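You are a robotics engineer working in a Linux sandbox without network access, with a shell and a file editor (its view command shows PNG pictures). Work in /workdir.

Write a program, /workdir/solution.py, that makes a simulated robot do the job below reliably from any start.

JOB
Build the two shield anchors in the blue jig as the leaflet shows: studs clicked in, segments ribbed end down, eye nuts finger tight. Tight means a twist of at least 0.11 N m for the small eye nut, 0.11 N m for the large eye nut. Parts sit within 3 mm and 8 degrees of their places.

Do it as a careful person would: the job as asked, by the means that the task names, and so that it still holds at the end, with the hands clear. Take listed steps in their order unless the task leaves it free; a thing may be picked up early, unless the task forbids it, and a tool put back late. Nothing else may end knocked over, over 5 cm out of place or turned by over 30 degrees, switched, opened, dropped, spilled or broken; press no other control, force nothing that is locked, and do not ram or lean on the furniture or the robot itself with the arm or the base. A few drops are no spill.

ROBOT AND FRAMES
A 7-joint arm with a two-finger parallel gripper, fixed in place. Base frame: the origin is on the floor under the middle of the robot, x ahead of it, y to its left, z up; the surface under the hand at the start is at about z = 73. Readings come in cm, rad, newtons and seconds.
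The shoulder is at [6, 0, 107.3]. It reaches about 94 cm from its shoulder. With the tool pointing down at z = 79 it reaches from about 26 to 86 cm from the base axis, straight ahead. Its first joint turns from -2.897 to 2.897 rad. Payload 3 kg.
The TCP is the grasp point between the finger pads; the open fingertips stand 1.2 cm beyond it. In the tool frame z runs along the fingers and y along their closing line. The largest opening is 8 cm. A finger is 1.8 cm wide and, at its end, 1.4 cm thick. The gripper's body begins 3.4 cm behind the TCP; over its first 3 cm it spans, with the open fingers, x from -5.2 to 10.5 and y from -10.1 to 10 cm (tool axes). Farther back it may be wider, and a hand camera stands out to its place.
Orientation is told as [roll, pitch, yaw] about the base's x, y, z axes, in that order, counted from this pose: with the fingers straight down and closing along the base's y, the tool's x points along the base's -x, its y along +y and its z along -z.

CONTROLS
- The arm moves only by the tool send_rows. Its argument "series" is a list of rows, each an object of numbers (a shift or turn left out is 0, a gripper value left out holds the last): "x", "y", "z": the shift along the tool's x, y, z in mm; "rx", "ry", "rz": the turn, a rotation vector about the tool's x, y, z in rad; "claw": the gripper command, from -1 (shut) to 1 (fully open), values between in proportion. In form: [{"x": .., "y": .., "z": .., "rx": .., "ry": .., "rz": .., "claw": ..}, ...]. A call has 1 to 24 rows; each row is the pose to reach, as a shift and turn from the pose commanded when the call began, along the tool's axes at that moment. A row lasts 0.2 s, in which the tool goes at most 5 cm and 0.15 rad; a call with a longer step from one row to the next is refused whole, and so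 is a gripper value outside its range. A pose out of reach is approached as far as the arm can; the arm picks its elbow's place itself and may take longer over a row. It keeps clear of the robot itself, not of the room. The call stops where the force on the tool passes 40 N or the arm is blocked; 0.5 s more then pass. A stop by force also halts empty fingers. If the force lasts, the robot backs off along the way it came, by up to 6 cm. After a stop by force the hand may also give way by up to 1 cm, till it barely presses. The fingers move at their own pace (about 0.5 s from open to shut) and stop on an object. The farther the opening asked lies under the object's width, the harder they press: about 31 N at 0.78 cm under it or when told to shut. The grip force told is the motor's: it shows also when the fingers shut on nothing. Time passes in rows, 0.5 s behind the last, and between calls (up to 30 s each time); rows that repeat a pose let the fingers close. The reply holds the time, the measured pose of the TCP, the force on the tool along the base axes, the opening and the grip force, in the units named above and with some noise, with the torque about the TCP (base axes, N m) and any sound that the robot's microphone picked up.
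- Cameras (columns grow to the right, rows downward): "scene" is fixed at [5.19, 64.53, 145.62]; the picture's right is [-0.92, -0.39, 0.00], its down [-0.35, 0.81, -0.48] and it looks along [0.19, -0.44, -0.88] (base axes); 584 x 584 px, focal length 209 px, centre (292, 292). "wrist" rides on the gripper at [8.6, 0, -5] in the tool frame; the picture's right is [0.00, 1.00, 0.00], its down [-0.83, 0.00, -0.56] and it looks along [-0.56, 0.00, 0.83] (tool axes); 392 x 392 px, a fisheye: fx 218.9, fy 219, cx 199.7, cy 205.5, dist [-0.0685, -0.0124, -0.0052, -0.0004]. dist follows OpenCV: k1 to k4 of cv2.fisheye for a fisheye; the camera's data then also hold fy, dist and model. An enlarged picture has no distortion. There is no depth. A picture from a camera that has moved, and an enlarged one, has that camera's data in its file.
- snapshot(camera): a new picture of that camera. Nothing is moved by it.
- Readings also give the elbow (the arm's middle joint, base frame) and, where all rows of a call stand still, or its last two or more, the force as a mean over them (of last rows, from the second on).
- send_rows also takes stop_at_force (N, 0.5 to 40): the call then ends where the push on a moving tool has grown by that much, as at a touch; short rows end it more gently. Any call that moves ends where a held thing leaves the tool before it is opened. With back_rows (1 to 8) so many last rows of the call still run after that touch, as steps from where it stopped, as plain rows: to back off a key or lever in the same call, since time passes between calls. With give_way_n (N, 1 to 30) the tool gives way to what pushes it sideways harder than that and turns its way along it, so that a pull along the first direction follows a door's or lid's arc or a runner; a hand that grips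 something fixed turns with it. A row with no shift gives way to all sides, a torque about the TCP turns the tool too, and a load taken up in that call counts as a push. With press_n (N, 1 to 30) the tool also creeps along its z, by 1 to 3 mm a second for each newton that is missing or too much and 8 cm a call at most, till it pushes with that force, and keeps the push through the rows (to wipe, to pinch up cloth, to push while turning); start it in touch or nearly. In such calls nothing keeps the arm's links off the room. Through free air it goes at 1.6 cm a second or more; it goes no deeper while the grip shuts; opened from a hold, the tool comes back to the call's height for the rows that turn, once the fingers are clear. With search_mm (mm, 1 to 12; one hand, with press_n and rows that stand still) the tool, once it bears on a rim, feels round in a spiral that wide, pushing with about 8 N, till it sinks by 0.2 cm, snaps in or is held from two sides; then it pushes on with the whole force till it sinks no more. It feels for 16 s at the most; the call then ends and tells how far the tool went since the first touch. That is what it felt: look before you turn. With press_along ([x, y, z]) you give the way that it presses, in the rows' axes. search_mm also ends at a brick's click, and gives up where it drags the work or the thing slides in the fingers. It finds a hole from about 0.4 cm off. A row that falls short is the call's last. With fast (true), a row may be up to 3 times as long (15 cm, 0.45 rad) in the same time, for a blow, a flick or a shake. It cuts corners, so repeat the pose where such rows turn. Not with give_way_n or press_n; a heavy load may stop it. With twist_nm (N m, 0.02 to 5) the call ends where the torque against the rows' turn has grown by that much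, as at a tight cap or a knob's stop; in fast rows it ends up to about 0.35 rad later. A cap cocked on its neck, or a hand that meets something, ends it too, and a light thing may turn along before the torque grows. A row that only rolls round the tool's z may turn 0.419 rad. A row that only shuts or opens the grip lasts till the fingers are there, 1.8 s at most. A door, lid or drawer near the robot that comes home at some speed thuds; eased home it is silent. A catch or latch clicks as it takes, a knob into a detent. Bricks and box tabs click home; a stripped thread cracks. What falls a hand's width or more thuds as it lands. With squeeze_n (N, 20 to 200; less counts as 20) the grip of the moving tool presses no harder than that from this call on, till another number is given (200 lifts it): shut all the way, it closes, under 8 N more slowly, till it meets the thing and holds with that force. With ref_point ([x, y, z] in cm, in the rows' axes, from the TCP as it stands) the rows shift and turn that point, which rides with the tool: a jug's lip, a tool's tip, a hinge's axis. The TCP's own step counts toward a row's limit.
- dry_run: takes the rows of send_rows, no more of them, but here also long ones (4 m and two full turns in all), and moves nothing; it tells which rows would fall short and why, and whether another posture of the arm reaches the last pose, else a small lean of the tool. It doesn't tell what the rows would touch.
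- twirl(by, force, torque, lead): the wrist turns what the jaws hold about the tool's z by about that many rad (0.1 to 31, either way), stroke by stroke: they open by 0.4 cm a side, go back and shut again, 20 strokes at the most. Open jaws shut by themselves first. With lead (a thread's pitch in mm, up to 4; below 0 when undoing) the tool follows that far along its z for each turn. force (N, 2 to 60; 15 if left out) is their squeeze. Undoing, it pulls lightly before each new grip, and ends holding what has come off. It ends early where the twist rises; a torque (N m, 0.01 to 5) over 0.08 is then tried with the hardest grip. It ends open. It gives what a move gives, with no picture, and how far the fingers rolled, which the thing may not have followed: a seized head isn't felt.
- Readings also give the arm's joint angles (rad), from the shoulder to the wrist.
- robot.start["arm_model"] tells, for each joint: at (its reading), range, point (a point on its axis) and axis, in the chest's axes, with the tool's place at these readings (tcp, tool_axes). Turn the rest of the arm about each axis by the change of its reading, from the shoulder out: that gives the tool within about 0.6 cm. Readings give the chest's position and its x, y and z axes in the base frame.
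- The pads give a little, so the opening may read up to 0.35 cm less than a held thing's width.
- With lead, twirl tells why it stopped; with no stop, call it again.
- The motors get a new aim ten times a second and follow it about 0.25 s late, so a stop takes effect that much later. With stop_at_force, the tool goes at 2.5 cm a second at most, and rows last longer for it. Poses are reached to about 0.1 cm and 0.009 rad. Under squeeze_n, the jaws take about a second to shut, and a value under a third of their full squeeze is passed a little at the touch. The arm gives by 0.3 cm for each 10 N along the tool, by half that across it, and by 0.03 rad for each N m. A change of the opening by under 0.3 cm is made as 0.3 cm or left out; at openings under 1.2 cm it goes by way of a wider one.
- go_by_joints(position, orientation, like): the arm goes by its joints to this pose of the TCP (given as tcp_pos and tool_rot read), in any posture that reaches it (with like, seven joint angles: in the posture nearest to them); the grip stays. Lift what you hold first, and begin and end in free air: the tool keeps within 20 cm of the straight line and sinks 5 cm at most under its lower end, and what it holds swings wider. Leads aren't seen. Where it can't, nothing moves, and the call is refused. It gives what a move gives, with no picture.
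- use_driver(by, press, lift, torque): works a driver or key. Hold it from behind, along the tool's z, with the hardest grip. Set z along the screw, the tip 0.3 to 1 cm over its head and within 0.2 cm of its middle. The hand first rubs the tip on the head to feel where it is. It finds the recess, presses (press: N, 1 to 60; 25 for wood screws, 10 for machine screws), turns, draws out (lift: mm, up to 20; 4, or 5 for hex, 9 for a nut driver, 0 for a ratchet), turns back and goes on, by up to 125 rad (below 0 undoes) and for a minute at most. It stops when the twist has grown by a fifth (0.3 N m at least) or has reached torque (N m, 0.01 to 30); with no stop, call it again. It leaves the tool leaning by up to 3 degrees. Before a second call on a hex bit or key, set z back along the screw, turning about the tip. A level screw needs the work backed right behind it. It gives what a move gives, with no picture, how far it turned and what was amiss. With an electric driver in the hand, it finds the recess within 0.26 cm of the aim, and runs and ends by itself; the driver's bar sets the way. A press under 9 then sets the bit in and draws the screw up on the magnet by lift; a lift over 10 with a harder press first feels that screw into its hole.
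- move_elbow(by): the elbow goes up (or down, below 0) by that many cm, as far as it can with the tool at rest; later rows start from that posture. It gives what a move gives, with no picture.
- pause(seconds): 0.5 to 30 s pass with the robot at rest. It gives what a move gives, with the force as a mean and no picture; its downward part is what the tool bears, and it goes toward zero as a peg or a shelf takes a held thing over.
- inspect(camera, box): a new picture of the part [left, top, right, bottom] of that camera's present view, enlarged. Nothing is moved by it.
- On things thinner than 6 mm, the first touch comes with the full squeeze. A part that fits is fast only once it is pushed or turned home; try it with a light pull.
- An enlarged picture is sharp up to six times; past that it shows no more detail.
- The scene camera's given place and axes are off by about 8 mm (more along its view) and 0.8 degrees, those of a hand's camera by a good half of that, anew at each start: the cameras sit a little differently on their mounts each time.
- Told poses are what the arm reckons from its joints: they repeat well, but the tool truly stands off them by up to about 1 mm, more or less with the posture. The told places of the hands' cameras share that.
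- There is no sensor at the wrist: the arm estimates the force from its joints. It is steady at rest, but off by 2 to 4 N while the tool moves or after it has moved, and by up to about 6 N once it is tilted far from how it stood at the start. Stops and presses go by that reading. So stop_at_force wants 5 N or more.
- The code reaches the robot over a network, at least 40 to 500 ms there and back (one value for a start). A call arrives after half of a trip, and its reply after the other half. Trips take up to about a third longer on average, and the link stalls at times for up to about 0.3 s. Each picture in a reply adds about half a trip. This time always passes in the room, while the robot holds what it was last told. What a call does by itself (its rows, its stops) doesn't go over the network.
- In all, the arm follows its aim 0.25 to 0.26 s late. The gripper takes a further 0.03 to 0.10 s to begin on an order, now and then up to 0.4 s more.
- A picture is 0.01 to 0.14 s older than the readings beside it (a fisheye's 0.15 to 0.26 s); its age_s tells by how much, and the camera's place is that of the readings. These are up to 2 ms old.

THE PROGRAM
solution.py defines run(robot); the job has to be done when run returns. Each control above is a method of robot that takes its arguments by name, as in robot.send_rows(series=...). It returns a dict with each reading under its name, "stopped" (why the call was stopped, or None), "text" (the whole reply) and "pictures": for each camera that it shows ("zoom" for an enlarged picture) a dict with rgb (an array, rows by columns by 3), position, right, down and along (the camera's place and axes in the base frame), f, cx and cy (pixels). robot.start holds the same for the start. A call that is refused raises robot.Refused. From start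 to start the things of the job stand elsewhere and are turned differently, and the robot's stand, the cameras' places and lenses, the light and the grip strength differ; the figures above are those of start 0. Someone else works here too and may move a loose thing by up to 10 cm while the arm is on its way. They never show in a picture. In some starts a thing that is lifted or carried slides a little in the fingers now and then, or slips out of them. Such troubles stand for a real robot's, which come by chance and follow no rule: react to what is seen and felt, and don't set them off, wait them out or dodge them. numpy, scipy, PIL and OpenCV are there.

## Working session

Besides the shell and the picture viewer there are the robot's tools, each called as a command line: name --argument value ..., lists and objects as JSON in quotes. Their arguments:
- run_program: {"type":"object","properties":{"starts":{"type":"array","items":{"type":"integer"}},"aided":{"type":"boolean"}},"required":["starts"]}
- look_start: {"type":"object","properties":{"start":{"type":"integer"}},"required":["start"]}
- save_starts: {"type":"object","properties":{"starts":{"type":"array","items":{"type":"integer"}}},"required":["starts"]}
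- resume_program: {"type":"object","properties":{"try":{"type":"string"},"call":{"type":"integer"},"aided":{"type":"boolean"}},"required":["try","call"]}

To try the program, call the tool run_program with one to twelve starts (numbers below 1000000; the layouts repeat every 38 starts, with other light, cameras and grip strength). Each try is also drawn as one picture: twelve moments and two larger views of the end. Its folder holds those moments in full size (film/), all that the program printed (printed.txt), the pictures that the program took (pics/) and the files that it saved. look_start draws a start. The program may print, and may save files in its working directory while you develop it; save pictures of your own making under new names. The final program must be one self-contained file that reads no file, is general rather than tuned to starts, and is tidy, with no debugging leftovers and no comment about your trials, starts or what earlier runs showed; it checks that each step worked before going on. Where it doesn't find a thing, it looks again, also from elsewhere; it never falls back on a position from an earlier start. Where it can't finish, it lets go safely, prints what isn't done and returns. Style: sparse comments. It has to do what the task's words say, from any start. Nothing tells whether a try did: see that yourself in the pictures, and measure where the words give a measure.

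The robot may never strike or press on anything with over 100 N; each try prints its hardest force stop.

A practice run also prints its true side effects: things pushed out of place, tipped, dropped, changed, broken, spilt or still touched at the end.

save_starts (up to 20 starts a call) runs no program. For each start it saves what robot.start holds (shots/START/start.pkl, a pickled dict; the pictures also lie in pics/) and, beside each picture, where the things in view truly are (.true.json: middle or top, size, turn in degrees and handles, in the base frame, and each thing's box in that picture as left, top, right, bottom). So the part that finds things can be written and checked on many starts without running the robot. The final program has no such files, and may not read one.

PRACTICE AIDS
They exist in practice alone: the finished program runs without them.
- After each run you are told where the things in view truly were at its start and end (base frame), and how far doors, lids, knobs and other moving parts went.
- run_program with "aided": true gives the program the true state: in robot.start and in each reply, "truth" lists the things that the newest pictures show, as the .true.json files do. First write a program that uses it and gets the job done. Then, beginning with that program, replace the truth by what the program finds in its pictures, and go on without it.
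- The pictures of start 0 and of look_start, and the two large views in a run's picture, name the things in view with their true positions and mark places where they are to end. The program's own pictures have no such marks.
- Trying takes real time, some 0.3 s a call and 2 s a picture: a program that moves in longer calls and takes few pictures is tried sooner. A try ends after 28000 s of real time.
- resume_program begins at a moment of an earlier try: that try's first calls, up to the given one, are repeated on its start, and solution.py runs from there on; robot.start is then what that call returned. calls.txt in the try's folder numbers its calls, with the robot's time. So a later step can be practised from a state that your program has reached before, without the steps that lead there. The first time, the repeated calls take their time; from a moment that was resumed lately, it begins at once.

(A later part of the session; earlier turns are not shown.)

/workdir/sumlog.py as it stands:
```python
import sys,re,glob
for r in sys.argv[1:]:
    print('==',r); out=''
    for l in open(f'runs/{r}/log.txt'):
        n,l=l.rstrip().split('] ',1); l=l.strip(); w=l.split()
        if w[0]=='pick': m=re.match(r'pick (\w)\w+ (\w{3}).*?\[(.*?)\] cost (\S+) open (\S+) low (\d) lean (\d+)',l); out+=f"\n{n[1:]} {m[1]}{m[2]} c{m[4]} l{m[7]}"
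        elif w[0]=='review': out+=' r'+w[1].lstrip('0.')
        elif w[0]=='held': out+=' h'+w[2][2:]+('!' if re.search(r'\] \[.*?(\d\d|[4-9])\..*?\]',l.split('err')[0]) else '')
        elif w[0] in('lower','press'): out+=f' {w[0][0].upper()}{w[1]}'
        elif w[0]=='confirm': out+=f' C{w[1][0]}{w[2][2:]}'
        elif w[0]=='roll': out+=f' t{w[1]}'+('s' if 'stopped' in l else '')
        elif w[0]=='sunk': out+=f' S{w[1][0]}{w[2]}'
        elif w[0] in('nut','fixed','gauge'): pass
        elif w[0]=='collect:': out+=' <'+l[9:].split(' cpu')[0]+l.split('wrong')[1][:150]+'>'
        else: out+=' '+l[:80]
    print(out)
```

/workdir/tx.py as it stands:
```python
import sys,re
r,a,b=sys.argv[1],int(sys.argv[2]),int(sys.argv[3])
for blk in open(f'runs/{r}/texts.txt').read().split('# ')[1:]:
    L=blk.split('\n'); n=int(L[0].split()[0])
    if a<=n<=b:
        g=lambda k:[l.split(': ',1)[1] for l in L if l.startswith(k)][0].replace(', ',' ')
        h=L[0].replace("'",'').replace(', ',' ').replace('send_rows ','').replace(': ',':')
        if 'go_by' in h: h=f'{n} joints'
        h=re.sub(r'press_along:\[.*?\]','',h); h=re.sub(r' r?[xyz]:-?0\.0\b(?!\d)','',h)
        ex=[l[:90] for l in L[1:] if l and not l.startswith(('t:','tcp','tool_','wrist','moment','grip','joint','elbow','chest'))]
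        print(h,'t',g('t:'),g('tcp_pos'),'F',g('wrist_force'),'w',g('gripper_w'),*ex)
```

run_program --starts '[56,60,63,45,3,5,10,13,23,28,32,33]' --aided true

```text
start 56: the program ran to its end; ended at 1771 s after 1898 calls; force stops 1, the hardest at 40 N; side effects: sh seg large0 on the floor; picture: runs/035_start56/film.png
truly, at the start (base frame, cm): small shield segment middle [37.7, 80.8, 77.6], turned -51.0 degrees; small shield segment middle [40.8, 76.9, 77.6], turned -51.0 degrees; small shield segment middle [44.0, 73.1, 77.6], turned -51.0 degrees; small spring band middle [26.0, 57.6, 73.5], turned 142.0 degrees; small shield ferrule middle [30.2, 48.9, 73.6], turned 140.0 degrees; small shield washer middle [41.2, 63.7, 74.8], turned -51.0 degrees; large shield segment middle [48.0, 35.1, 73.6], turned 21.0 degrees; large shield segment middle [54.5, 29.4, 73.6], turned -149.0 degrees; large shield segment middle [84.5, 36.2, 77.3], turned -177.0 degrees; large spring band middle [77.6, 33.8, 73.5], turned 100.0 degrees; large shield ferrule middle [69.0, 37.4, 73.6], turned -32.0 degrees; large shield washer middle [71.0, 12.7, 74.8], turned -40.0 degrees; small cone stud middle [47.7, 68.3, 79.3], turned -51.0 degrees; small eye nut middle [44.0, 42.4, 74.2], turned 76.0 degrees; large cone stud middle [76.5, 18.6, 80.1], turned -40.0 degrees; large eye nut middle [67.3, 6.0, 75.4], turned -166.0 degrees
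truly, at the end (base frame, cm): small shield segment middle [49.6, 49.6, 79.7], turned -45.0 degrees; small shield segment middle [47.6, 49.1, 79.7], turned 75.0 degrees; small shield segment middle [49.1, 47.6, 79.7], turned -165.0 degrees; small spring band middle [26.0, 57.6, 73.5], turned 142.0 degrees; small shield ferrule middle [30.2, 48.9, 73.6], turned 140.0 degrees; small shield washer middle [41.1, 63.7, 74.8], turned -50.0 degrees; large shield segment middle [34.0, 1.8, 0.6], turned -88.0 degrees; large shield segment middle [58.3, 38.2, 80.3], turned -165.0 degrees; large shield segment middle [58.8, 40.5, 80.3], turned -46.0 degrees; large spring band middle [77.6, 33.8, 73.5], turned 100.0 degrees; large shield ferrule middle [69.0, 37.4, 73.6], turned -32.0 degrees; large shield washer middle [71.0, 12.7, 74.8], turned -40.0 degrees; small cone stud middle [48.8, 48.8, 79.8], turned -59.0 degrees; small eye nut middle [44.0, 42.4, 74.2], turned 76.0 degrees; large cone stud middle [58.0, 39.6, 80.6], turned -14.0 degrees; large eye nut middle [67.3, 6.0, 75.4], turned -166.0 degrees
the small segment has turned in the fingers
the small segment has turned in the fingers
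the large segment slipped out
the large segment has turned in the fingers
the large segment has moved
the large segment slipped out
the large segment has moved
the large segment can't be gripped where it lies
the large segment can't be gripped where it lies
the large segment can't be gripped where it lies
the large segment can't be gripped where it lies
the large segment can't be gripped where it lies
the large segment has moved
the large segment has moved
Stopped: the large segment couldn't be fitted.
Not done: large segment not fitted; large washer not fitted; small washer not fitted; small eye nut not fitted; large eye nut not fitted; small ferrule not fitted; large band not fitted; large ferrule not fitted; small band not fitted; small eye nut not tight; large eye nut not tight
real 3554 cpu 1939 MB 355

start 60: the program ran to its end; ended at 1081 s after 800 calls; force stops 1, the hardest at 49 N; side effects: none; picture: runs/035_start60/film.png
truly, at the start (base frame, cm): small shield segment middle [28.6, 65.0, 77.6], turned -41.0 degrees; small shield segment middle [32.4, 61.7, 77.6], turned -41.0 degrees; small shield segment middle [36.2, 58.4, 77.6], turned -41.0 degrees; small spring band middle [35.0, 30.8, 73.5], turned 70.0 degrees; small shield ferrule middle [47.8, 46.6, 73.6], turned -91.0 degrees; small shield washer middle [35.1, 48.7, 74.8], turned -41.0 degrees; large shield segment middle [57.8, 18.4, 74.2], turned 177.0 degrees; large shield segment middle [70.2, 18.2, 78.2], turned -46.0 degrees; large shield segment middle [73.7, 14.6, 78.2], turned -46.0 degrees; large spring band middle [40.4, 18.5, 73.5], turned 0.0 degrees; large shield ferrule middle [77.6, 32.6, 73.6], turned -147.0 degrees; large shield washer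 middle [71.7, 5.0, 74.8], turned -46.0 degrees; small cone stud middle [40.7, 54.4, 79.3], turned -41.0 degrees; small eye nut middle [29.8, 38.5, 74.7], turned -43.0 degrees; large cone stud middle [77.8, 10.2, 80.1], turned -46.0 degrees; large eye nut middle [81.6, 3.2, 74.8], turned 63.0 degrees
truly, at the end (base frame, cm): small shield segment middle [45.5, 37.2, 79.7], turned -165.0 degrees; small spring band middle [45.3, 38.3, 80.2], turned 83.0 degrees; small shield washer middle [45.3, 38.2, 83.7], turned -60.0 degrees; large shield segment middle [54.8, 27.8, 80.3], turned -166.0 degrees; large shield segment middle [53.3, 29.3, 80.3], turned 75.0 degrees; large spring band middle [54.4, 29.0, 80.2], turned -1.0 degrees; large shield ferrule middle [54.5, 29.1, 84.2], turned -149.0 degrees; large shield washer middle [54.4, 29.1, 84.9], turned -15.0 degrees; small cone stud middle [45.2, 38.2, 79.8], turned -60.0 degrees; small eye nut middle [45.2, 38.2, 86.9], turned -156.0 degrees; large cone stud middle [54.4, 29.0, 80.6], turned -29.0 degrees; large eye nut middle [54.4, 29.0, 88.8], turned 40.0 degrees; large shield parts board middle [66.8, 10.1, 74.3], turned -46.0 degrees; shield anchor leaflet middle [62.7, 62.3, 86.3], turned -52.0 degrees
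Both anchors are built and tight.
real 1150 cpu 99 MB 359

start 63: the program ran to its end; ended at 1248 s after 1059 calls; force stops 0; side effects: none; picture: runs/035_start63/film.png
truly, at the start (base frame, cm): small shield segment middle [42.5, 62.4, 77.6], turned -46.0 degrees; small shield segment middle [46.0, 58.8, 77.6], turned -46.0 degrees; small shield segment middle [49.5, 55.2, 77.6], turned -46.0 degrees; small spring band middle [61.9, 65.9, 73.5], turned 31.0 degrees; small shield ferrule middle [28.5, 39.7, 73.6], turned 4.0 degrees; small shield washer middle [47.5, 45.6, 74.8], turned -46.0 degrees; large shield segment middle [70.2, 34.0, 77.3], turned 124.0 degrees; large shield segment middle [82.7, 22.0, 78.2], turned -30.0 degrees; large shield segment middle [87.7, 0.2, 77.3], turned 34.0 degrees; large spring band middle [66.3, 7.4, 73.5], turned 32.0 degrees; large shield ferrule middle [76.4, 13.1, 74.5], turned -136.0 degrees; large shield washer middle [87.1, 10.4, 74.8], turned -47.0 degrees; small cone stud middle [53.6, 50.8, 79.3], turned -46.0 degrees; small eye nut middle [45.6, 34.8, 74.3], turned -30.0 degrees; large cone stud middle [93.3, 15.5, 80.1], turned -47.0 degrees; large eye nut middle [80.0, 5.3, 75.4], turned -176.0 degrees
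truly, at the end (base frame, cm): small shield segment middle [60.1, 38.9, 79.7], turned -46.0 degrees; small shield segment middle [59.6, 37.2, 79.7], turned -165.0 degrees; small shield segment middle [58.4, 38.5, 79.7], turned 75.0 degrees; small spring band middle [59.3, 38.2, 80.2], turned -44.0 degrees; small shield ferrule middle [59.4, 38.2, 83.0], turned 0.0 degrees; small shield washer middle [59.4, 38.2, 83.7], turned -60.0 degrees; large shield segment middle [68.9, 27.8, 80.3], turned -165.0 degrees; large shield segment middle [69.5, 29.9, 80.3], turned -45.0 degrees; large shield segment middle [67.4, 29.3, 80.3], turned 75.0 degrees; large spring band middle [68.6, 29.0, 80.2], turned 62.0 degrees; large shield ferrule middle [68.6, 29.0, 84.2], turned -122.0 degrees; large shield washer middle [68.6, 29.0, 85.0], turned -3.0 degrees; small cone stud middle [59.4, 38.2, 79.8], turned -60.0 degrees; small eye nut middle [59.4, 38.2, 86.9], turned -174.0 degrees; large eye nut middle [68.6, 29.0, 88.8], turned 11.0 degrees; large shield parts board middle [82.3, 15.5, 74.3], turned -47.0 degrees
the small segment has turned in the fingers
the small segment has turned in the fingers
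the small segment slipped out
the small ferrule can't be gripped where it lies
the small ferrule slipped out
Both anchors are built and tight.
real 1595 cpu 249 MB 355

start 45: the program ran to its end; ended at 1404 s after 1054 calls; force stops 0; side effects: none; picture: runs/035_start45/film.png
truly, at the start (base frame, cm): small shield segment middle [27.5, 65.9, 77.6], turned -41.0 degrees; small shield segment middle [31.3, 62.7, 77.6], turned -41.0 degrees; small shield segment middle [35.1, 59.4, 77.6], turned -41.0 degrees; small spring band middle [25.9, 29.9, 73.5], turned 104.0 degrees; small shield ferrule middle [39.4, 34.2, 73.6], turned 54.0 degrees; small shield washer middle [34.0, 49.7, 74.8], turned -41.0 degrees; large shield segment middle [61.3, 43.1, 77.3], turned -170.0 degrees; large shield segment middle [64.9, 5.3, 78.2], turned 9.0 degrees; large shield segment middle [83.8, 2.2, 73.6], turned -21.0 degrees; large spring band middle [77.5, 22.9, 73.5], turned 61.0 degrees; large shield ferrule middle [46.8, 21.4, 73.6], turned -6.0 degrees; large shield washer middle [71.8, 6.0, 74.8], turned -45.0 degrees; small cone stud middle [39.6, 55.4, 79.3], turned -41.0 degrees; small eye nut middle [36.8, 26.6, 74.2], turned 86.0 degrees; large cone stud middle [77.8, 11.3, 80.1], turned -45.0 degrees; large eye nut middle [61.8, -6.8, 74.5], turned 11.0 degrees
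truly, at the end (base frame, cm): small shield segment middle [45.5, 37.2, 79.7], turned -165.0 degrees; small shield segment middle [44.3, 38.5, 79.7], turned 76.0 degrees; small spring band middle [45.3, 38.2, 80.2], turned -127.0 degrees; small shield washer middle [45.3, 38.2, 83.7], turned -60.0 degrees; large shield segment middle [54.7, 27.8, 80.3], turned -165.0 degrees; large shield segment middle [53.3, 29.3, 80.3], turned 75.0 degrees; large spring band middle [54.5, 29.0, 80.2], turned 75.0 degrees; large shield ferrule middle [54.5, 29.1, 84.2], turned 21.0 degrees; large shield washer middle [54.5, 29.0, 84.9], turned -14.0 degrees; small cone stud middle [45.2, 38.2, 79.8], turned -59.0 degrees; small eye nut middle [45.2, 38.2, 86.9], turned -158.0 degrees; large cone stud middle [54.4, 29.0, 80.6], turned -30.0 degrees; large eye nut middle [54.4, 29.0, 88.8], turned 41.0 degrees; shield anchor leaflet middle [69.9, 54.1, 86.3], turned -47.0 degrees; large shield parts board middle [66.8, 11.0, 74.3], turned -45.0 degrees
the large ferrule has moved
Both anchors are built and tight.
real 1540 cpu 155 MB 321

start 3: the program ran to its end; ended at 1106 s after 923 calls; force stops 0; side effects: none; picture: runs/035_start3/film.png
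truly, at the start (base frame, cm): small shield segment middle [33.2, 57.5, 77.6], turned -51.0 degrees; small shield segment middle [36.3, 53.6, 77.6], turned -51.0 degrees; small shield segment middle [39.5, 49.7, 77.6], turned -51.0 degrees; small spring band middle [51.1, 55.5, 73.5], turned -24.0 degrees; small shield ferrule middle [19.0, 49.2, 74.5], turned -49.0 degrees; small shield washer middle [36.6, 40.3, 74.8], turned -51.0 degrees; large shield segment middle [68.6, 40.7, 77.3], turned -76.0 degrees; large shield segment middle [72.5, 15.6, 78.2], turned -36.0 degrees; large shield segment middle [93.4, 10.2, 77.3], turned -51.0 degrees; large spring band middle [89.4, 1.5, 73.5], turned 168.0 degrees; large shield ferrule middle [69.8, 33.0, 73.6], turned -144.0 degrees; large shield washer middle [75.4, 3.8, 74.8], turned -47.0 degrees; small cone stud middle [43.2, 45.0, 79.3], turned -51.0 degrees; small eye nut middle [47.6, 30.6, 74.2], turned 141.0 degrees; large cone stud middle [81.6, 8.9, 80.1], turned -47.0 degrees; large eye nut middle [73.8, -6.6, 74.6], turned -41.0 degrees
truly, at the end (base frame, cm): small shield segment middle [52.6, 37.2, 79.7], turned -165.0 degrees; small shield segment middle [51.3, 38.4, 79.7], turned 75.0 degrees; small spring band middle [52.4, 38.1, 80.2], turned -16.0 degrees; small shield washer middle [52.3, 38.2, 83.7], turned -60.0 degrees; large shield segment middle [60.4, 29.3, 80.3], turned 75.0 degrees; large shield segment middle [61.9, 27.8, 80.3], turned -166.0 degrees; large spring band middle [61.5, 29.0, 80.2], turned -148.0 degrees; large shield ferrule middle [61.5, 29.1, 84.2], turned -145.0 degrees; large shield washer middle [61.5, 29.0, 84.9], turned -16.0 degrees; small eye nut middle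 [52.3, 38.2, 86.9], turned -100.0 degrees; large eye nut middle [61.5, 29.0, 88.8], turned 24.0 degrees; shield anchor leaflet middle [78.6, 53.7, 86.3], turned -51.0 degrees; large shield parts board middle [70.7, 9.0, 74.3], turned -47.0 degrees; small shield parts board middle [32.2, 45.8, 74.3], turned -51.0 degrees
Both anchors are built and tight.
real 1825 cpu 373 MB 371

start 5: the program ran to its end; ended at 1573 s after 1456 calls; force stops 0; side effects: none; picture: runs/035_start5/film.png
truly, at the start (base frame, cm): small shield segment middle [24.1, 60.0, 77.6], turned -40.0 degrees; small shield segment middle [27.9, 56.8, 77.6], turned -40.0 degrees; small shield segment middle [31.7, 53.6, 77.6], turned -40.0 degrees; small spring band middle [12.7, 51.6, 74.3], turned 37.0 degrees; small shield ferrule middle [38.3, 60.0, 73.6], turned 55.0 degrees; small shield washer middle [30.7, 43.8, 74.8], turned -40.0 degrees; large shield segment middle [56.2, 14.8, 78.2], turned -173.0 degrees; large shield segment middle [67.7, 13.8, 78.2], turned -85.0 degrees; large shield segment middle [81.4, 19.3, 77.3], turned -135.0 degrees; large spring band middle [63.5, 36.5, 73.5], turned 170.0 degrees; large shield ferrule middle [74.2, 21.9, 73.6], turned -36.0 degrees; large shield washer middle [69.1, 1.9, 74.8], turned -54.0 degrees; small cone stud middle [36.3, 49.6, 79.3], turned -40.0 degrees; small eye nut middle [39.4, 25.2, 74.2], turned -93.0 degrees; large cone stud middle [75.8, 6.2, 80.1], turned -54.0 degrees; large eye nut middle [75.0, -5.8, 74.5], turned -51.0 degrees
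truly, at the end (base frame, cm): small shield segment middle [46.0, 38.9, 79.7], turned -46.0 degrees; small shield segment middle [45.5, 37.2, 79.7], turned -165.0 degrees; small shield segment middle [44.3, 38.5, 79.7], turned 76.0 degrees; small spring band middle [45.3, 38.2, 80.2], turned -32.0 degrees; small shield ferrule middle [45.3, 38.2, 83.0], turned 85.0 degrees; small shield washer middle [45.2, 38.2, 83.8], turned -60.0 degrees; large shield segment middle [54.7, 27.7, 80.4], turned -168.0 degrees; large shield segment middle [53.2, 29.4, 80.4], turned 72.0 degrees; large shield segment middle [55.4, 29.9, 80.4], turned -48.0 degrees; large spring band middle [54.4, 29.0, 80.3], turned 154.0 degrees; large shield ferrule middle [54.4, 29.0, 84.3], turned -20.0 degrees; large shield washer middle [54.4, 29.0, 85.1], turned -30.0 degrees; small cone stud middle [45.2, 38.2, 79.8], turned -59.0 degrees; small eye nut middle [45.2, 38.2, 86.9], turned -96.0 degrees; large cone stud middle [54.5, 29.0, 80.7], turned -45.0 degrees; large eye nut middle [54.5, 29.0, 88.9], turned 10.0 degrees
the large segment can't be gripped where it lies
the large segment has moved
the small ferrule wasn't gripped
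Both anchors are built and tight.
real 3056 cpu 1214 MB 356

start 10: the program ran to its end; ended at 1535 s after 1234 calls; force stops 0; side effects: none; picture: runs/035_start10/film.png
truly, at the start (base frame, cm): small shield segment middle [34.0, 63.8, 77.6], turned -24.0 degrees; small shield segment middle [38.6, 61.7, 77.6], turned -24.0 degrees; small shield segment middle [43.2, 59.7, 77.6], turned -24.0 degrees; small spring band middle [27.3, 35.7, 73.5], turned -74.0 degrees; small shield ferrule middle [59.6, 44.1, 73.6], turned 66.0 degrees; small shield washer middle [44.9, 50.1, 74.8], turned -24.0 degrees; large shield segment middle [55.4, 16.9, 77.3], turned -91.0 degrees; large shield segment middle [74.2, 27.5, 77.3], turned 56.0 degrees; large shield segment middle [77.3, 12.4, 78.2], turned -49.0 degrees; large spring band middle [72.3, 33.4, 73.5], turned -4.0 degrees; large shield ferrule middle [59.9, 1.1, 74.1], turned 115.0 degrees; large shield washer middle [74.9, 2.9, 74.8], turned -49.0 degrees; small cone stud middle [48.6, 57.2, 79.3], turned -24.0 degrees; small eye nut middle [40.3, 24.4, 74.2], turned -102.0 degrees; large cone stud middle [81.2, 7.8, 80.1], turned -49.0 degrees; large eye nut middle [89.3, 23.9, 74.5], turned -19.0 degrees
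truly, at the end (base frame, cm): small shield segment middle [52.6, 37.2, 79.7], turned -165.0 degrees; small spring band middle [52.3, 38.2, 80.2], turned -107.0 degrees; small shield washer middle [52.3, 38.2, 83.7], turned -30.0 degrees; large shield segment middle [60.3, 29.3, 80.3], turned 75.0 degrees; large shield segment middle [61.8, 27.8, 80.3], turned -166.0 degrees; large spring band middle [61.5, 29.0, 80.2], turned 8.0 degrees; large shield ferrule middle [61.5, 29.1, 84.2], turned 143.0 degrees; large shield washer middle [61.5, 29.1, 84.9], turned -15.0 degrees; small eye nut middle [52.3, 38.2, 86.9], turned -96.0 degrees; large eye nut middle [61.5, 29.0, 88.8], turned 23.0 degrees; large shield parts board middle [70.2, 8.2, 74.3], turned -49.0 degrees; shield anchor leaflet middle [67.3, 62.6, 86.3], turned -46.0 degrees
the large eye nut didn't go on
the large eye nut didn't go on
the large eye nut didn't go on
the large eye nut didn't go on
the large eye nut didn't go on
Both anchors are built and tight.
real 1723 cpu 159 MB 369

start 13: the program ran to its end; ended at 1081 s after 916 calls; force stops 0; side effects: none; picture: runs/035_start13/film.png
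truly, at the start (base frame, cm): small shield segment middle [63.2, 29.1, 77.6], turned -90.0 degrees; small shield segment middle [63.2, 24.1, 77.6], turned -90.0 degrees; small shield segment middle [63.2, 19.1, 77.6], turned -90.0 degrees; small spring band middle [38.0, -4.7, 73.5], turned -170.0 degrees; small shield ferrule middle [39.7, 4.7, 73.6], turned -37.0 degrees; small shield washer middle [55.1, 13.6, 74.8], turned -90.0 degrees; large shield segment middle [62.7, -11.0, 77.3], turned -159.0 degrees; large shield segment middle [63.1, -16.9, 77.3], turned 151.0 degrees; large shield segment middle [62.7, -20.8, 77.3], turned 177.0 degrees; large spring band middle [34.0, -38.8, 73.5], turned -145.0 degrees; large shield ferrule middle [41.0, -21.3, 74.1], turned -12.0 degrees; large shield washer middle [50.0, -41.5, 74.8], turned -90.0 degrees; small cone stud middle [63.1, 13.1, 79.3], turned -90.0 degrees; small eye nut middle [47.0, 14.4, 75.1], turned 58.0 degrees; large cone stud middle [58.0, -42.0, 80.1], turned -90.0 degrees; large eye nut middle [56.3, -55.5, 74.5], turned 61.0 degrees
truly, at the end (base frame, cm): small shield segment middle [53.5, -0.9, 79.7], turned 150.0 degrees; small shield segment middle [55.0, 0.0, 79.7], turned -90.0 degrees; small shield segment middle [53.5, 0.9, 79.7], turned 31.0 degrees; small spring band middle [54.0, 0.0, 80.2], turned -121.0 degrees; small shield ferrule middle [54.0, 0.1, 83.0], turned -97.0 degrees; small shield washer middle [55.1, 13.6, 74.8], turned -90.0 degrees; large shield segment middle [53.4, -14.1, 80.3], turned 153.0 degrees; large shield segment middle [55.2, -13.0, 80.3], turned -90.0 degrees; large shield segment middle [53.4, -11.9, 80.3], turned 31.0 degrees; large spring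 band middle [54.0, -13.1, 80.2], turned -48.0 degrees; large shield ferrule middle [41.0, -21.3, 74.1], turned -12.0 degrees; large shield washer middle [50.0, -41.5, 74.8], turned -90.0 degrees; small cone stud middle [54.0, 0.0, 79.8], turned -90.0 degrees; small eye nut middle [47.0, 14.4, 75.1], turned 58.0 degrees; large cone stud middle [54.0, -13.0, 80.6], turned -60.0 degrees; large eye nut middle [56.3, -55.5, 74.5], turned 61.0 degrees
the small band wasn't gripped
the large ferrule can't be gripped where it lies
the large ferrule can't be gripped where it lies
the large ferrule has moved
the large ferrule has moved
the large ferrule can't be gripped where it lies
the large ferrule has moved
the large ferrule can't be gripped where it lies
the large ferrule can't be gripped where it lies
Stopped: the large ferrule couldn't be fitted.
Not done: large washer not fitted; small washer not fitted; large eye nut not fitted; small eye nut not fitted; large ferrule not fitted; small eye nut not tight; large eye nut not tight
real 1572 cpu 379 MB 342

start 23: the program ran to its end; ended at 1011 s after 817 calls; force stops 0; side effects: none; picture: runs/035_start23/film.png
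truly, at the start (base frame, cm): small shield segment middle [34.8, 65.0, 77.6], turned -44.0 degrees; small shield segment middle [38.4, 61.5, 77.6], turned -44.0 degrees; small shield segment middle [42.0, 58.0, 77.6], turned -44.0 degrees; small spring band middle [21.7, 52.0, 74.4], turned 163.0 degrees; small shield ferrule middle [33.2, 26.5, 73.6], turned -176.0 degrees; small shield washer middle [40.3, 48.4, 74.8], turned -44.0 degrees; large shield segment middle [48.1, 5.8, 77.3], turned 159.0 degrees; large shield segment middle [73.6, 15.6, 78.2], turned -45.0 degrees; large shield segment middle [75.7, 9.6, 78.2], turned -32.0 degrees; large spring band middle [70.2, -7.6, 74.1], turned -113.0 degrees; large shield ferrule middle [56.7, 16.7, 73.6], turned 5.0 degrees; large shield washer middle [75.3, 2.5, 74.8], turned -45.0 degrees; small cone stud middle [46.3, 53.8, 79.3], turned -44.0 degrees; small eye nut middle [48.4, 19.8, 74.2], turned 72.0 degrees; large cone stud middle [81.3, 7.8, 80.1], turned -45.0 degrees; large eye nut middle [85.4, 1.5, 74.5], turned -116.0 degrees
truly, at the end (base frame, cm): small shield segment middle [49.0, 33.7, 79.7], turned -165.0 degrees; small spring band middle [48.8, 34.6, 80.2], turned 151.0 degrees; small shield washer middle [48.8, 34.7, 83.7], turned -60.0 degrees; large shield segment middle [58.3, 24.2, 80.4], turned -166.0 degrees; large shield segment middle [56.7, 25.8, 80.4], turned 74.0 degrees; large spring band middle [58.0, 25.4, 80.3], turned -147.0 degrees; large shield ferrule middle [58.0, 25.5, 84.3], turned -24.0 degrees; large shield washer middle [57.9, 25.4, 85.1], turned -15.0 degrees; small eye nut middle [48.8, 34.6, 86.9], turned -114.0 degrees; large eye nut middle [58.0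, 25.4, 88.9], turned 17.0 degrees; shield anchor leaflet middle [78.3, 42.9, 86.3], turned -42.0 degrees; large shield parts board middle [70.3, 7.4, 74.3], turned -45.0 degrees
Both anchors are built and tight.
real 1112 cpu 82 MB 337

start 28: the program ran to its end; ended at 1037 s after 813 calls; force stops 0; side effects: none; picture: runs/035_start28/film.png
truly, at the start (base frame, cm): small shield segment middle [26.9, 68.2, 77.6], turned -54.0 degrees; small shield segment middle [29.8, 64.2, 77.6], turned -54.0 degrees; small shield segment middle [32.8, 60.1, 77.6], turned -54.0 degrees; small spring band middle [17.1, 53.5, 74.4], turned 33.0 degrees; small shield ferrule middle [37.4, 39.9, 73.6], turned -84.0 degrees; small shield washer middle [29.5, 50.9, 74.8], turned -54.0 degrees; large shield segment middle [57.1, 47.4, 77.3], turned 113.0 degrees; large shield segment middle [65.9, 21.9, 78.2], turned -53.0 degrees; large shield segment middle [92.0, 18.4, 77.3], turned -75.0 degrees; large spring band middle [48.1, 19.5, 74.1], turned -161.0 degrees; large shield ferrule middle [58.9, 18.7, 74.5], turned -44.0 degrees; large shield washer middle [65.8, 8.7, 74.8], turned -53.0 degrees; small cone stud middle [36.3, 55.3, 79.3], turned -54.0 degrees; small eye nut middle [46.1, 63.2, 74.2], turned 167.0 degrees; large cone stud middle [72.4, 13.1, 80.1], turned -53.0 degrees; large eye nut middle [72.6, 36.8, 74.5], turned -178.0 degrees
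truly, at the end (base frame, cm): small shield segment middle [45.5, 44.3, 79.7], turned -165.0 degrees; small spring band middle [45.2, 45.3, 80.2], turned 3.0 degrees; small shield washer middle [45.2, 45.3, 83.7], turned -75.0 degrees; large shield segment middle [54.8, 34.9, 80.3], turned -166.0 degrees; large shield segment middle [53.3, 36.4, 80.3], turned 76.0 degrees; large spring band middle [54.5, 36.0, 80.2], turned 142.0 degrees; large shield ferrule middle [54.5, 36.1, 84.2], turned -29.0 degrees; large shield washer middle [54.5, 36.1, 84.9], turned -31.0 degrees; small eye nut middle [45.3, 45.3, 86.9], turned -95.0 degrees; large cone stud middle [54.4, 36.1, 80.6], turned -29.0 degrees; large eye nut middle [54.4, 36.1, 88.8], turned 42.0 degrees; shield anchor leaflet middle [69.8, 62.9, 86.3], turned -46.0 degrees; large shield parts board middle [61.5, 14.2, 74.3], turned -53.0 degrees
Both anchors are built and tight.
real 1016 cpu 70 MB 347

start 32: the program ran to its end; ended at 1082 s after 929 calls; force stops 0; side effects: none; picture: runs/035_start32/film.png
truly, at the start (base frame, cm): small shield segment middle [23.4, 74.4, 77.6], turned -45.0 degrees; small shield segment middle [27.0, 70.9, 77.6], turned -45.0 degrees; small shield segment middle [30.5, 67.4, 77.6], turned -45.0 degrees; small spring band middle [37.3, 53.8, 73.9], turned -53.0 degrees; small shield ferrule middle [7.7, 57.8, 73.6], turned -61.0 degrees; small shield washer middle [28.8, 57.8, 74.8], turned -45.0 degrees; large shield segment middle [46.2, 26.8, 77.3], turned -163.0 degrees; large shield segment middle [56.9, 52.0, 77.3], turned 6.0 degrees; large shield segment middle [70.9, 35.6, 77.3], turned 106.0 degrees; large spring band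 middle [44.3, 58.9, 73.5], turned 54.0 degrees; large shield ferrule middle [55.0, 8.6, 73.6], turned 67.0 degrees; large shield washer middle [68.2, 16.6, 74.8], turned -45.0 degrees; small cone stud middle [34.7, 63.1, 79.3], turned -45.0 degrees; small eye nut middle [30.0, 38.0, 74.2], turned 169.0 degrees; large cone stud middle [74.2, 21.9, 80.1], turned -45.0 degrees; large eye nut middle [83.2, 37.5, 74.5], turned -30.0 degrees
truly, at the end (base frame, cm): small shield segment middle [42.0, 47.8, 79.7], turned -165.0 degrees; small spring band middle [41.8, 48.8, 80.2], turned 164.0 degrees; small shield washer middle [41.7, 48.8, 83.7], turned -63.0 degrees; large shield segment middle [51.2, 38.4, 80.3], turned -165.0 degrees; large shield segment middle [49.7, 39.9, 80.3], turned 75.0 degrees; large spring band middle [50.9, 39.6, 80.2], turned -121.0 degrees; large shield ferrule middle [51.0, 39.6, 84.2], turned 97.0 degrees; large shield washer middle [50.9, 39.7, 84.9], turned -16.0 degrees; small cone stud middle [41.7, 48.8, 79.8], turned -44.0 degrees; small eye nut middle [41.7, 48.8, 86.9], turned -167.0 degrees; large cone stud middle [50.9, 39.6, 80.6], turned -14.0 degrees; large eye nut middle [50.9, 39.6, 88.8], turned 56.0 degrees; shield anchor leaflet middle [61.7, 70.9, 86.3], turned -46.0 degrees; small shield parts board middle [23.8, 62.7, 74.3], turned -45.0 degrees
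the large band slipped out
Both anchors are built and tight.
real 1133 cpu 86 MB 341

start 33: the program ran to its end; ended at 1214 s after 807 calls; force stops 0; side effects: none; picture: runs/035_start33/film.png
truly, at the start (base frame, cm): small shield segment middle [31.1, 64.6, 77.6], turned -45.0 degrees; small shield segment middle [34.6, 61.0, 77.6], turned -45.0 degrees; small shield segment middle [38.1, 57.5, 77.6], turned -45.0 degrees; small shield ferrule middle [18.3, 43.3, 73.6], turned -79.0 degrees; large shield segment middle [68.1, 35.7, 77.3], turned 2.0 degrees; large shield segment middle [66.2, 12.8, 78.2], turned -3.0 degrees; large shield segment middle [71.4, -5.9, 77.3], turned -110.0 degrees; large spring band middle [53.6, 2.8, 73.5], turned -49.0 degrees; large shield ferrule middle [51.5, 12.3, 74.1], turned -174.0 degrees; large shield washer middle [73.3, 9.7, 74.8], turned -37.0 degrees; small cone stud middle [42.3, 53.1, 79.3], turned -45.0 degrees; small eye nut middle [42.0, 45.2, 74.6], turned 120.0 degrees; large cone stud middle [78.6, 15.7, 80.1], turned -37.0 degrees; large eye nut middle [87.9, 7.0, 74.5], turned -54.0 degrees; large shield parts board middle [67.8, 13.9, 74.3], turned -37.0 degrees
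truly, at the end (base frame, cm): small spring band middle [45.2, 38.2, 80.2], turned -52.0 degrees; small shield washer middle [45.3, 38.2, 83.7], turned -61.0 degrees; large shield segment middle [54.7, 27.8, 80.3], turned -165.0 degrees; large shield segment middle [53.3, 29.3, 80.3], turned 75.0 degrees; large spring band middle [54.4, 29.1, 80.2], turned -32.0 degrees; large shield ferrule middle [54.5, 29.0, 84.2], turned -98.0 degrees; large shield washer middle [54.5, 29.0, 84.9], turned -16.0 degrees; small cone stud middle [45.3, 38.2, 79.8], turned -59.0 degrees; small eye nut middle [45.3, 38.2, 86.9], turned 173.0 degrees; large cone stud middle [54.4, 29.0, 80.6], turned -15.0 degrees; large eye nut middle [54.4, 29.0, 88.8], turned 39.0 degrees; large shield parts board middle [67.8, 13.9, 74.3], turned -37.0 degrees; shield anchor leaflet middle [58.6, 61.6, 86.3], turned -47.0 degrees
truly, parts that move: desk fan vanes turns from 0 (shut) to 180 (open) degrees: 0 at the start, 0 to 0 on the way, 0 at the end; desk fan speed dial turns from 0 (shut) to 120 (open) degrees: 0 at the start, 0 to 0 on the way, 0 at the end
Both anchors are built and tight.
real 1334 cpu 126 MB 333
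```

```bash
cd /workdir && python sumlog.py 035_start56 035_start13 | cut -c1-420
```

```text
== 035_start56
 <missing [] []>
154 sstu c0.2 l8 r58 r62 r65 h73 h68 h73 L0.12 P-0.02 CT64
192 lstu c0.0 l0 r61 r61 r64 h64 h68 h67 L0.12 P0.09 P-0.08 CT66
231 sseg c1.2 l8 r36 r47 r69 h65 h64 h62 L-0.02 h64 ST-1.62 CT67
259 sseg c1.5 l22 r53 r53 r70 h60 h50 h59 L-0.04 h59 ST-1.63 CT64
289 sseg c4.4 l45 r50 r47 r58 h52 SETDOWN h57 h60 L-0.05
313 sseg c0.4 l0 r50 r50 r66 h63 h65 h72 L1.18 h52! SF-0.10 RECOVER the small segment has turned in the fingers SETDOWN h69! h65 h64 L-0.06
349 sseg c0.6 l8 r47 r54 r64 h65 h68 h74 L0.86 h65! SF-1.29 h60! h63 h72 L0.77 h50! SF-0.74 RECOVER the small segment has turned in the fingers SETDOWN h63! h68 h66 L-0.10
396 sseg c0.6 l8 r50 r50 r66 h61 h65 h71 L1.13 h00 ST-0.47 CT65
425 lseg c5.2 l28 r46 r42 r65 RECOVER the large segment slipped out <missing [] [] [('large segment', 0.8, [84.8, 36.4, 77.4], 0), ('large segment', 0.75, [54.7, 29.6, 73.7], 90), ('large segment', 0.8, [48.5, 34.3, 73.7], 93)]>
477 lseg c1.9 l30 r46 r49 r64 h63 SETDOWN h59 h63 L-0.02
502 lseg c0.0 l0 r50 r55 r69 h68 h71 h77 L0.06 h62 ST-1.53 CT69
531 lseg c2.7 l0 r46 r44 r76 h49! SETDOWN RECOVER the large segment has turned in the fingers SETDOWN h00 h00 L-0.32
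559 lseg c0.0 l0 rLOST RECOVER the large segment has moved <missing [] [] [('large segment', 0.8, [48.5, 34.3, 73.7], 93), ('large segment', 0.7, [54.8, 29.6, 73.7], 90)]>
595 lseg c3.0 l0 r48 r40 r75 h70 SETDOWN h73 h74 L-0.06
619 lseg c2.6 l0 r53 r42 r68 h71 h74 h71 L0.18 h70 ST-1.43 CT56
652 lseg c3.8 l28 r47 r45 r64 h64 SETDOWN h59 h62 L0.09
676 lseg c1.3 l2 r39 r45 r68 h73 SETDOWN h72 h64 L0.24
699 lseg c0.1 l0 r51 r57 r72 h73 RECOVER the large segment slipped out <missing [] [] [('large segment', 0.65, [64.6, 27.6, 77.2], 90)]>
750 lseg c2.6 l1 rLOST RECOVER the large segment has moved <missing ['large segment'] [] []> lodged large segment 0.48 [ 0.5  -0.62  0.21] err[-0.96  1.16  0.27] tilt 4/3 <missing [] []> RECOVER the large segment can't be gripped where it lies <missing ['large segment'] [] []> lodged large segment 0.49 [-0.13  0.02  0.64] err[-2.09 -0.5   0.7 ] tilt 3/0 <missing [] []>
1021 lseg c3.0 l30 r40 REPLAN RECOVER the large segment can't be gripped where it lies <missing ['large segment'] [] []> lodged large segment 0.51 [ 0.61 -0.72  0.02] err[-0.85  1.06  0.09] tilt 5/3 <missing [] []> RECOVER the large segment can't be gripped where it lies <missing ['large segment'] [] []> lodged large segment 0.50 [0.8  0.28 0.05] err[-1.17 -0.24  0.12] tilt 3/0 <missing [] []> RECOVER the large segme
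1739 lseg c3.0 l30 rLOST RECOVER the large segment has moved <missing ['large segment'] [] []> lodged large segment 0.49 [0.9  0.25 0.79] err[-1.06 -0.27  0.85] tilt 4/0 <missing [] []>
1873 lseg c2.5 l20 rLOST RECOVER the large segment has moved <missing ['large segment'] [] []>
== 035_start13
 <missing [] [('large ferrule', 0.83), ('small band', 0.69)]>
156 lseg c0.0 l0 r35 r40 r70 h67 SETDOWN h73 h70 L0.14
180 sban c1.6 l14 r75 REPLAN
183 sstu c0.0 l0 r59 r67 r72 h77 h74 h75 L0.09 P-0.04 CT66
220 lstu c0.0 l0 r63 r66 r78 h76 h68 h72 L0.09 P0.07 P-0.04 CT67
259 sban c4.1 l19 r71 r58 r51 RECOVER the small band wasn't gripped <missing [] [] [('small band', 0.76, [38.0, -4.7, 73.5], 0)]>
310 sseg c0.9 l0 r55 r53 r71 h62 h57 h66 L0.04 h54! SF-2.04 h60! h58 h63 L0.04 h55 ST-1.54 CT62
353 sseg c1.2 l0 r54 r56 r69 h64 h63 h71 L1.14 h62 ST-0.45 CT63
382 sseg c1.5 l8 r44 r37 r68 h66 h67 h60 L1.15 h66 ST-0.44 CT58
410 lseg c0.0 l0 r37 r39 r73 h71 h74 h67 L0.07 h65 ST-1.52 CT59
438 lseg c0.1 l0 r37 r39 r73 h68 h70 h70 L1.27 h68 ST-0.32 CT65
466 lseg c3.2 l45 r59 r55 r67 h72 h72 h64 L0.13 h63 ST-1.46 CT54
496 sban c0.4 l8 r66 r69 r64 h69 h68 h67 L1.97 L1.63 P-1.48 h70! SF-2.80 h69 SF-2.10 h66 h67 L1.84 L0.01 h64 ST-1.35 L-0.58 h66 ST-1.16 CT68
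539 lban c0.0 l0 r69 r68 r64 h69 h69 h69 L1.89 L1.62 P0.75 h55! SF-0.52 h57 SF0.18 h67! h66 L1.94 L0.06 h67 ST-1.13 L-0.38 h64 ST-0.97 CT61
582 sfer c0.2 l0 r41 r49 r76 h71 h64 h63 L1.29 h70 ST-0.29 L0.04 CT70 RECOVER the large ferrule can't be gripped where it lies <missing [] [] [('large ferrule', 0.66, [77.8, -16.1, 75.8], 110)]> RECOVER the large ferrule can't be gripped where it lies <missing [] [] [('large ferrule', 0.69, [70.6, -13.7, 75.0], 98)]>
678 lfer c4.8 l16 r59 REPLAN
681 lfer c5.6 l29 r73 REPLAN
684 lfer c3.3 l17 r60 REPLAN
687 lfer c3.5 l30 r73 REPLAN
690 lfer c4.9 l12 rLOST RECOVER the large ferrule has moved <missing [] [] [('large ferrule', 0.63, [81.7, -21.1, 75.0], 89)]>
740 lfer c4.3 l20 rLOST RECOVER the large ferrule has moved <missing [] [] [('large ferrule', 0.61, [88.2, -24.1, 75.0], 93)]> RECOVER the large ferrule can't be gripped where it lies <missing [] [] [('large ferrule', 0.59, [80.2, -21.1, 75.0], 107)]>
803 lfer c4.3 l19 rLOST RECOVER the large ferrule has moved <missing [] [] [('large ferrule', 0.6, [74.1, -7.1, 75.0], 70)]> RECOVER the large ferrule can't be gripped where it lies <missing [] [] [('large ferrule', 0.7, [75.4, -6.9, 75.0], 67)]> RECOVER the large ferrule can't be gripped where it lies <missing [] [] [('large ferrule', 0.65, [58.9, 1.4, 75.0], 86)]>
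```

View /workdir/runs/035_start56/film.png

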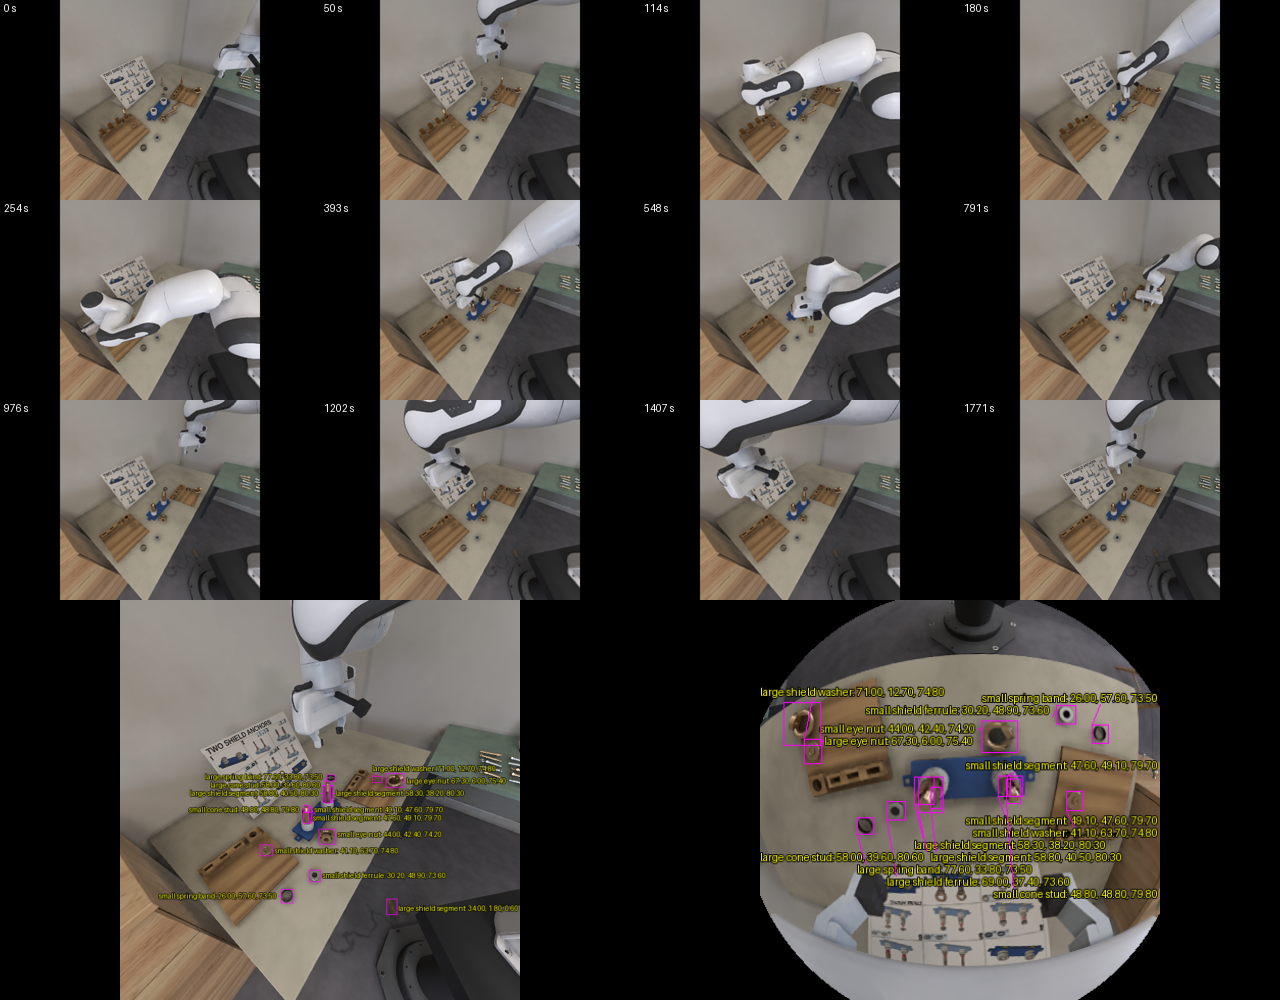

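```bash
cd /workdir && python tx.py 035_start56 690 725 | cut -c1-260; grep -n "^\[\(6[5-9][0-9]\|7[0-5][0-9]\)\]" runs/035_start56/log.txt | cut -c1-220
```

```text
690 joints t 782.5 [48.61 24.0 97.73] F [-0.7 2.7 -3.2] w 2.72 stops so far: 1, the hardest at 40 N
692 {rows:10 last:{x:-144.868 y:-0.672 z:0.51 rx:-0.007 ry:-0.044 rz:-0.001}}  t 785.4 [48.5 24.06 83.23] F [0.2 1.8 -2.3] w 2.72 stops so far: 1, the hardest at 40 N
694 {rows:3 last:{x:-7.973 y:-0.191 z:0.455 rx:-0.003 ry:0.003 rz:0.001}}  t 786.9 [48.51 24.06 82.4] F [1.6 1.4 -3.2] w 2.72 stops so far: 1, the hardest at 40 N
695 {rows:2 last:{x:-5.672 y:-0.221 z:0.447 rx:-0.003 ry:0.001}}  t 787.9 [48.43 24.06 81.81] F [0.8 0.8 -2.6] w 2.72 stops so far: 1, the hardest at 40 N
696 {stop_at_force:7 rows:6 last:{x:-10.795 y:0.158 z:-0.066 rx:0.005 ry:0.001}}  t 789.7 [48.41 24.07 81.27] F [0.4 2.1 -1.1] w 2.72 stops so far: 1, the hardest at 40 N stopped in row 6: the force on the tool changed by as much as was asked; the commanded po
697 {rows:1 last:{x:0.0 claw:-0.145}}  t 791.0 [48.42 24.05 81.28] F [1.2 1.7 -0.1] w 3.4 mean force: [1.03, 1.77, -0.54] stops so far: 1, the hardest at 40 N
698 {rows:4 last:{x:0.0 z:-45.0}}  t 792.4 [52.31 21.71 81.4] F [1.2 4.2 -2.0] w 3.4 stops so far: 1, the hardest at 40 N
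699 {rows:4 last:{x:91.594 y:0.527 z:-3.145}}  t 793.8 [52.31 21.77 90.58] F [0.6 2.2 -2.6] w 3.4 stops so far: 1, the hardest at 40 N
700 joints t 796.4 [48.86 22.17 86.35] F [0.1 1.5 -1.3] w 3.4 stops so far: 1, the hardest at 40 N
701 joints t 798.9 [47.82 24.47 90.78] F [-0.2 1.5 -1.9] w 3.4 stops so far: 1, the hardest at 40 N
702 {rows:1 last:{x:0.0 claw:1.0}}  t 799.9 [47.83 24.47 90.77] F [0.0 1.4 -1.8] w 7.99 mean force: [-0.06, 1.49, -1.84] stops so far: 1, the hardest at 40 N
704 {rows:3 last:{x:0.918 y:0.169 z:50.5 rz:-0.003}}  t 801.4 [47.89 24.36 85.79] F [0.8 1.0 -0.6] w 7.99 stops so far: 1, the hardest at 40 N
706 {rows:1 last:{x:0.0 claw:0.196}}  t 802.6 [47.9 24.36 85.71] F [0.5 0.8 -0.3] w 4.81 mean force: [0.66, 0.87, -0.4] stops so far: 1, the hardest at 40 N
707 {stop_at_force:10 rows:1 last:{x:0.6 y:0.093 z:20.0 rz:-0.002}}  t 804.0 [47.9 24.38 83.73] F [0.8 1.9 1.4] w 4.81 stops so far: 1, the hardest at 40 N
708 {stop_at_force:7 rows:11 last:{x:0.53 y:0.081 z:20.172 ry:-0.004 rz:-0.005}}  t 806.8 [47.96 24.31 81.67] F [0.1 1.7 1.2] w 4.81 stops so far: 1, the hardest at 40 N
710 {squeeze_n:20 rows:1 last:{x:0.0 claw:-1.0}}  t 808.4 [47.95 24.31 81.68] F [0.1 1.5 1.4] w 2.75 mean force: [0.05, 1.53, 1.43] stops so far: 1, the hardest at 40 N
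711 {rows:4 last:{x:0.0 z:-30.0}}  t 809.8 [47.99 24.34 84.78] F [-1.7 1.2 -0.9] w 2.75 stops so far: 1, the hardest at 40 N
712 {rows:5 last:{x:0.0 z:-134.695}}  t 811.4 [47.98 24.28 98.18] F [0.6 1.5 -0.7] w 2.75 stops so far: 1, the hardest at 40 N
714 joints t 813.1 [51.67 30.19 98.48] F [-3.6 5.6 -6.6] w 0.16 heard: thud stops so far: 1, the hardest at 40 N stopped: the held thing left the tool; the commanded pose is now the measured one
715 {rows:1 last:{x:0.0 claw:1.0}}  t 814.3 [51.75 29.68 98.78] F [-0.4 0.2 -0.5] w 7.99 mean force: [-0.38, 0.31, -0.75] heard: thud, thud stops so far: 1, the hardest at 40 N
716 joints t 816.5 [52.67 23.54 101.51] F [0.5 1.6 -0.4] w 7.99 stops so far: 1, the hardest at 40 N
717 joints t 818.8 [52.43 17.66 104.35] F [-0.7 1.7 -0.2] w 7.99 stops so far: 1, the hardest at 40 N
719 joints t 821.1 [40.78 35.42 104.33] F [0.4 1.6 0.5] w 7.99 stops so far: 1, the hardest at 40 N
721 joints t 823.3 [40.67 35.56 104.35] F [0.1 1.4 0.2] w 7.99 stops so far: 1, the hardest at 40 N
166:[652]   confirm True 0.56 [ 6.64 -0.07  2.83] err[ 0.07  0.09 -0.11] tilt 0/3
167:[652] pick large segment [  3.6 -10.6   0.6] cost 3.8 open 4.8 low 0 lean 28
168:[656]   review 0.47 0.63 [-0.06 -0.08  0.02] err[0.14 0.09 0.11] tilt 89/92
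169:[658]   review 0.45 0.66 [-0.01  0.03 -0.02] err[0.13 0.12 0.1 ] tilt 90/92
170:[662]   review 0.64 0.66 [-0.02 -0.05 -0.01] err[0.11 0.08 0.09] tilt 91/92
171:[666]   held w2.75 0.64 (wide 0.66) [ 0.1  -0.05 -0.02] [ 0. -1. -1.] err[0.09 0.11 0.21] tilt 92/93
172:[666]   SETDOWN
173:[668]   held w2.75 0.59 (wide 0.61) [ 0.   -0.   -0.02] [-0. -0. -0.] err[0.04 0.03 0.23] tilt 88/89
174:[670]   held w2.75 0.62 (wide 0.62) [-0.   -0.   -0.01] [-0.  0. -0.] err[0.02 0.09 0.23] tilt 88/88
175:[673]   lower 0.09 from [-0.    0.04  0.77] to [ 0.03 -0.04] [0. 1. 0.] stopped in row 6: the force on the tool changed by ['heard: snap']
176:[676] pick large segment [-12.  -18.    0.7] cost 1.3 open 4.8 low 0 lean 2
177:[679]   review 0.39 0.64 [ 0.11 -0.13  0.01] err[ 0.15 -0.02  0.11] tilt 93/92
178:[681]   review 0.45 0.65 [-0.03  0.01  0.05] err[ 0.12 -0.01  0.15] tilt 93/92
179:[685]   review 0.68 0.66 [-0.01  0.04  0.02] err[0.11 0.03 0.18] tilt 94/92
180:[689]   held w2.72 0.73 (wide 0.74) [ 0.02 -0.03  0.03] [-0.  0.  0.] err[0.02 0.01 0.14] tilt 94/92
181:[689]   SETDOWN
182:[691]   held w2.72 0.72 (wide 0.72) [0.2  0.   0.05] [0. 3. 0.] err[ 0.1  -0.04  0.25] tilt 2/1
183:[693]   held w2.72 0.64 (wide 0.64) [-0.01  0.01 -0.01] [ 0. -0.  0.] err[0.14 0.06 0.23] tilt 0/1
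184:[696]   lower 0.24 from [-0.03 -0.03  0.78] to [-0.05 -0.04] [ 0.  2. -1.] stopped in row 6: the force on the tool changed by ['heard: snap']
185:[699] pick large segment [ 10.  -18.    4.3] cost 0.1 open 4.8 low 0 lean 0
186:[703]   review 0.51 0.64 [ 0.07 -0.06  0.02] err[ 0.17 -0.    0.06] tilt 0/0
187:[705]   review 0.57 0.65 [ 0.05 -0.04 -0.  ] err[ 0.22 -0.04  0.06] tilt 0/0
188:[709]   review 0.72 0.68 [-0.01  0.01  0.  ] err[ 0.21 -0.04  0.06] tilt 0/0
189:[713]   held w2.75 0.73 (wide 0.73) [-0.1  -0.03 -0.06] [ 0. -2.  1.] err[ 0.11 -0.05  0.13] tilt 2/0
190:[714] RECOVER the large segment slipped out
191:[750] collect: missing [] cpu 172 settles 119 wrong [] [('large segment', 0.65, [64.6, 27.6, 77.2], 90)]
192:[750] pick large segment [19.6 -3.9  4.2] cost 2.6 open 4.8 low 0 lean 1
193:[753]   review LOST 0.39 err[  6.29 -10.56  -3.07] tilt 90/3
194:[753] RECOVER the large segment has moved
```

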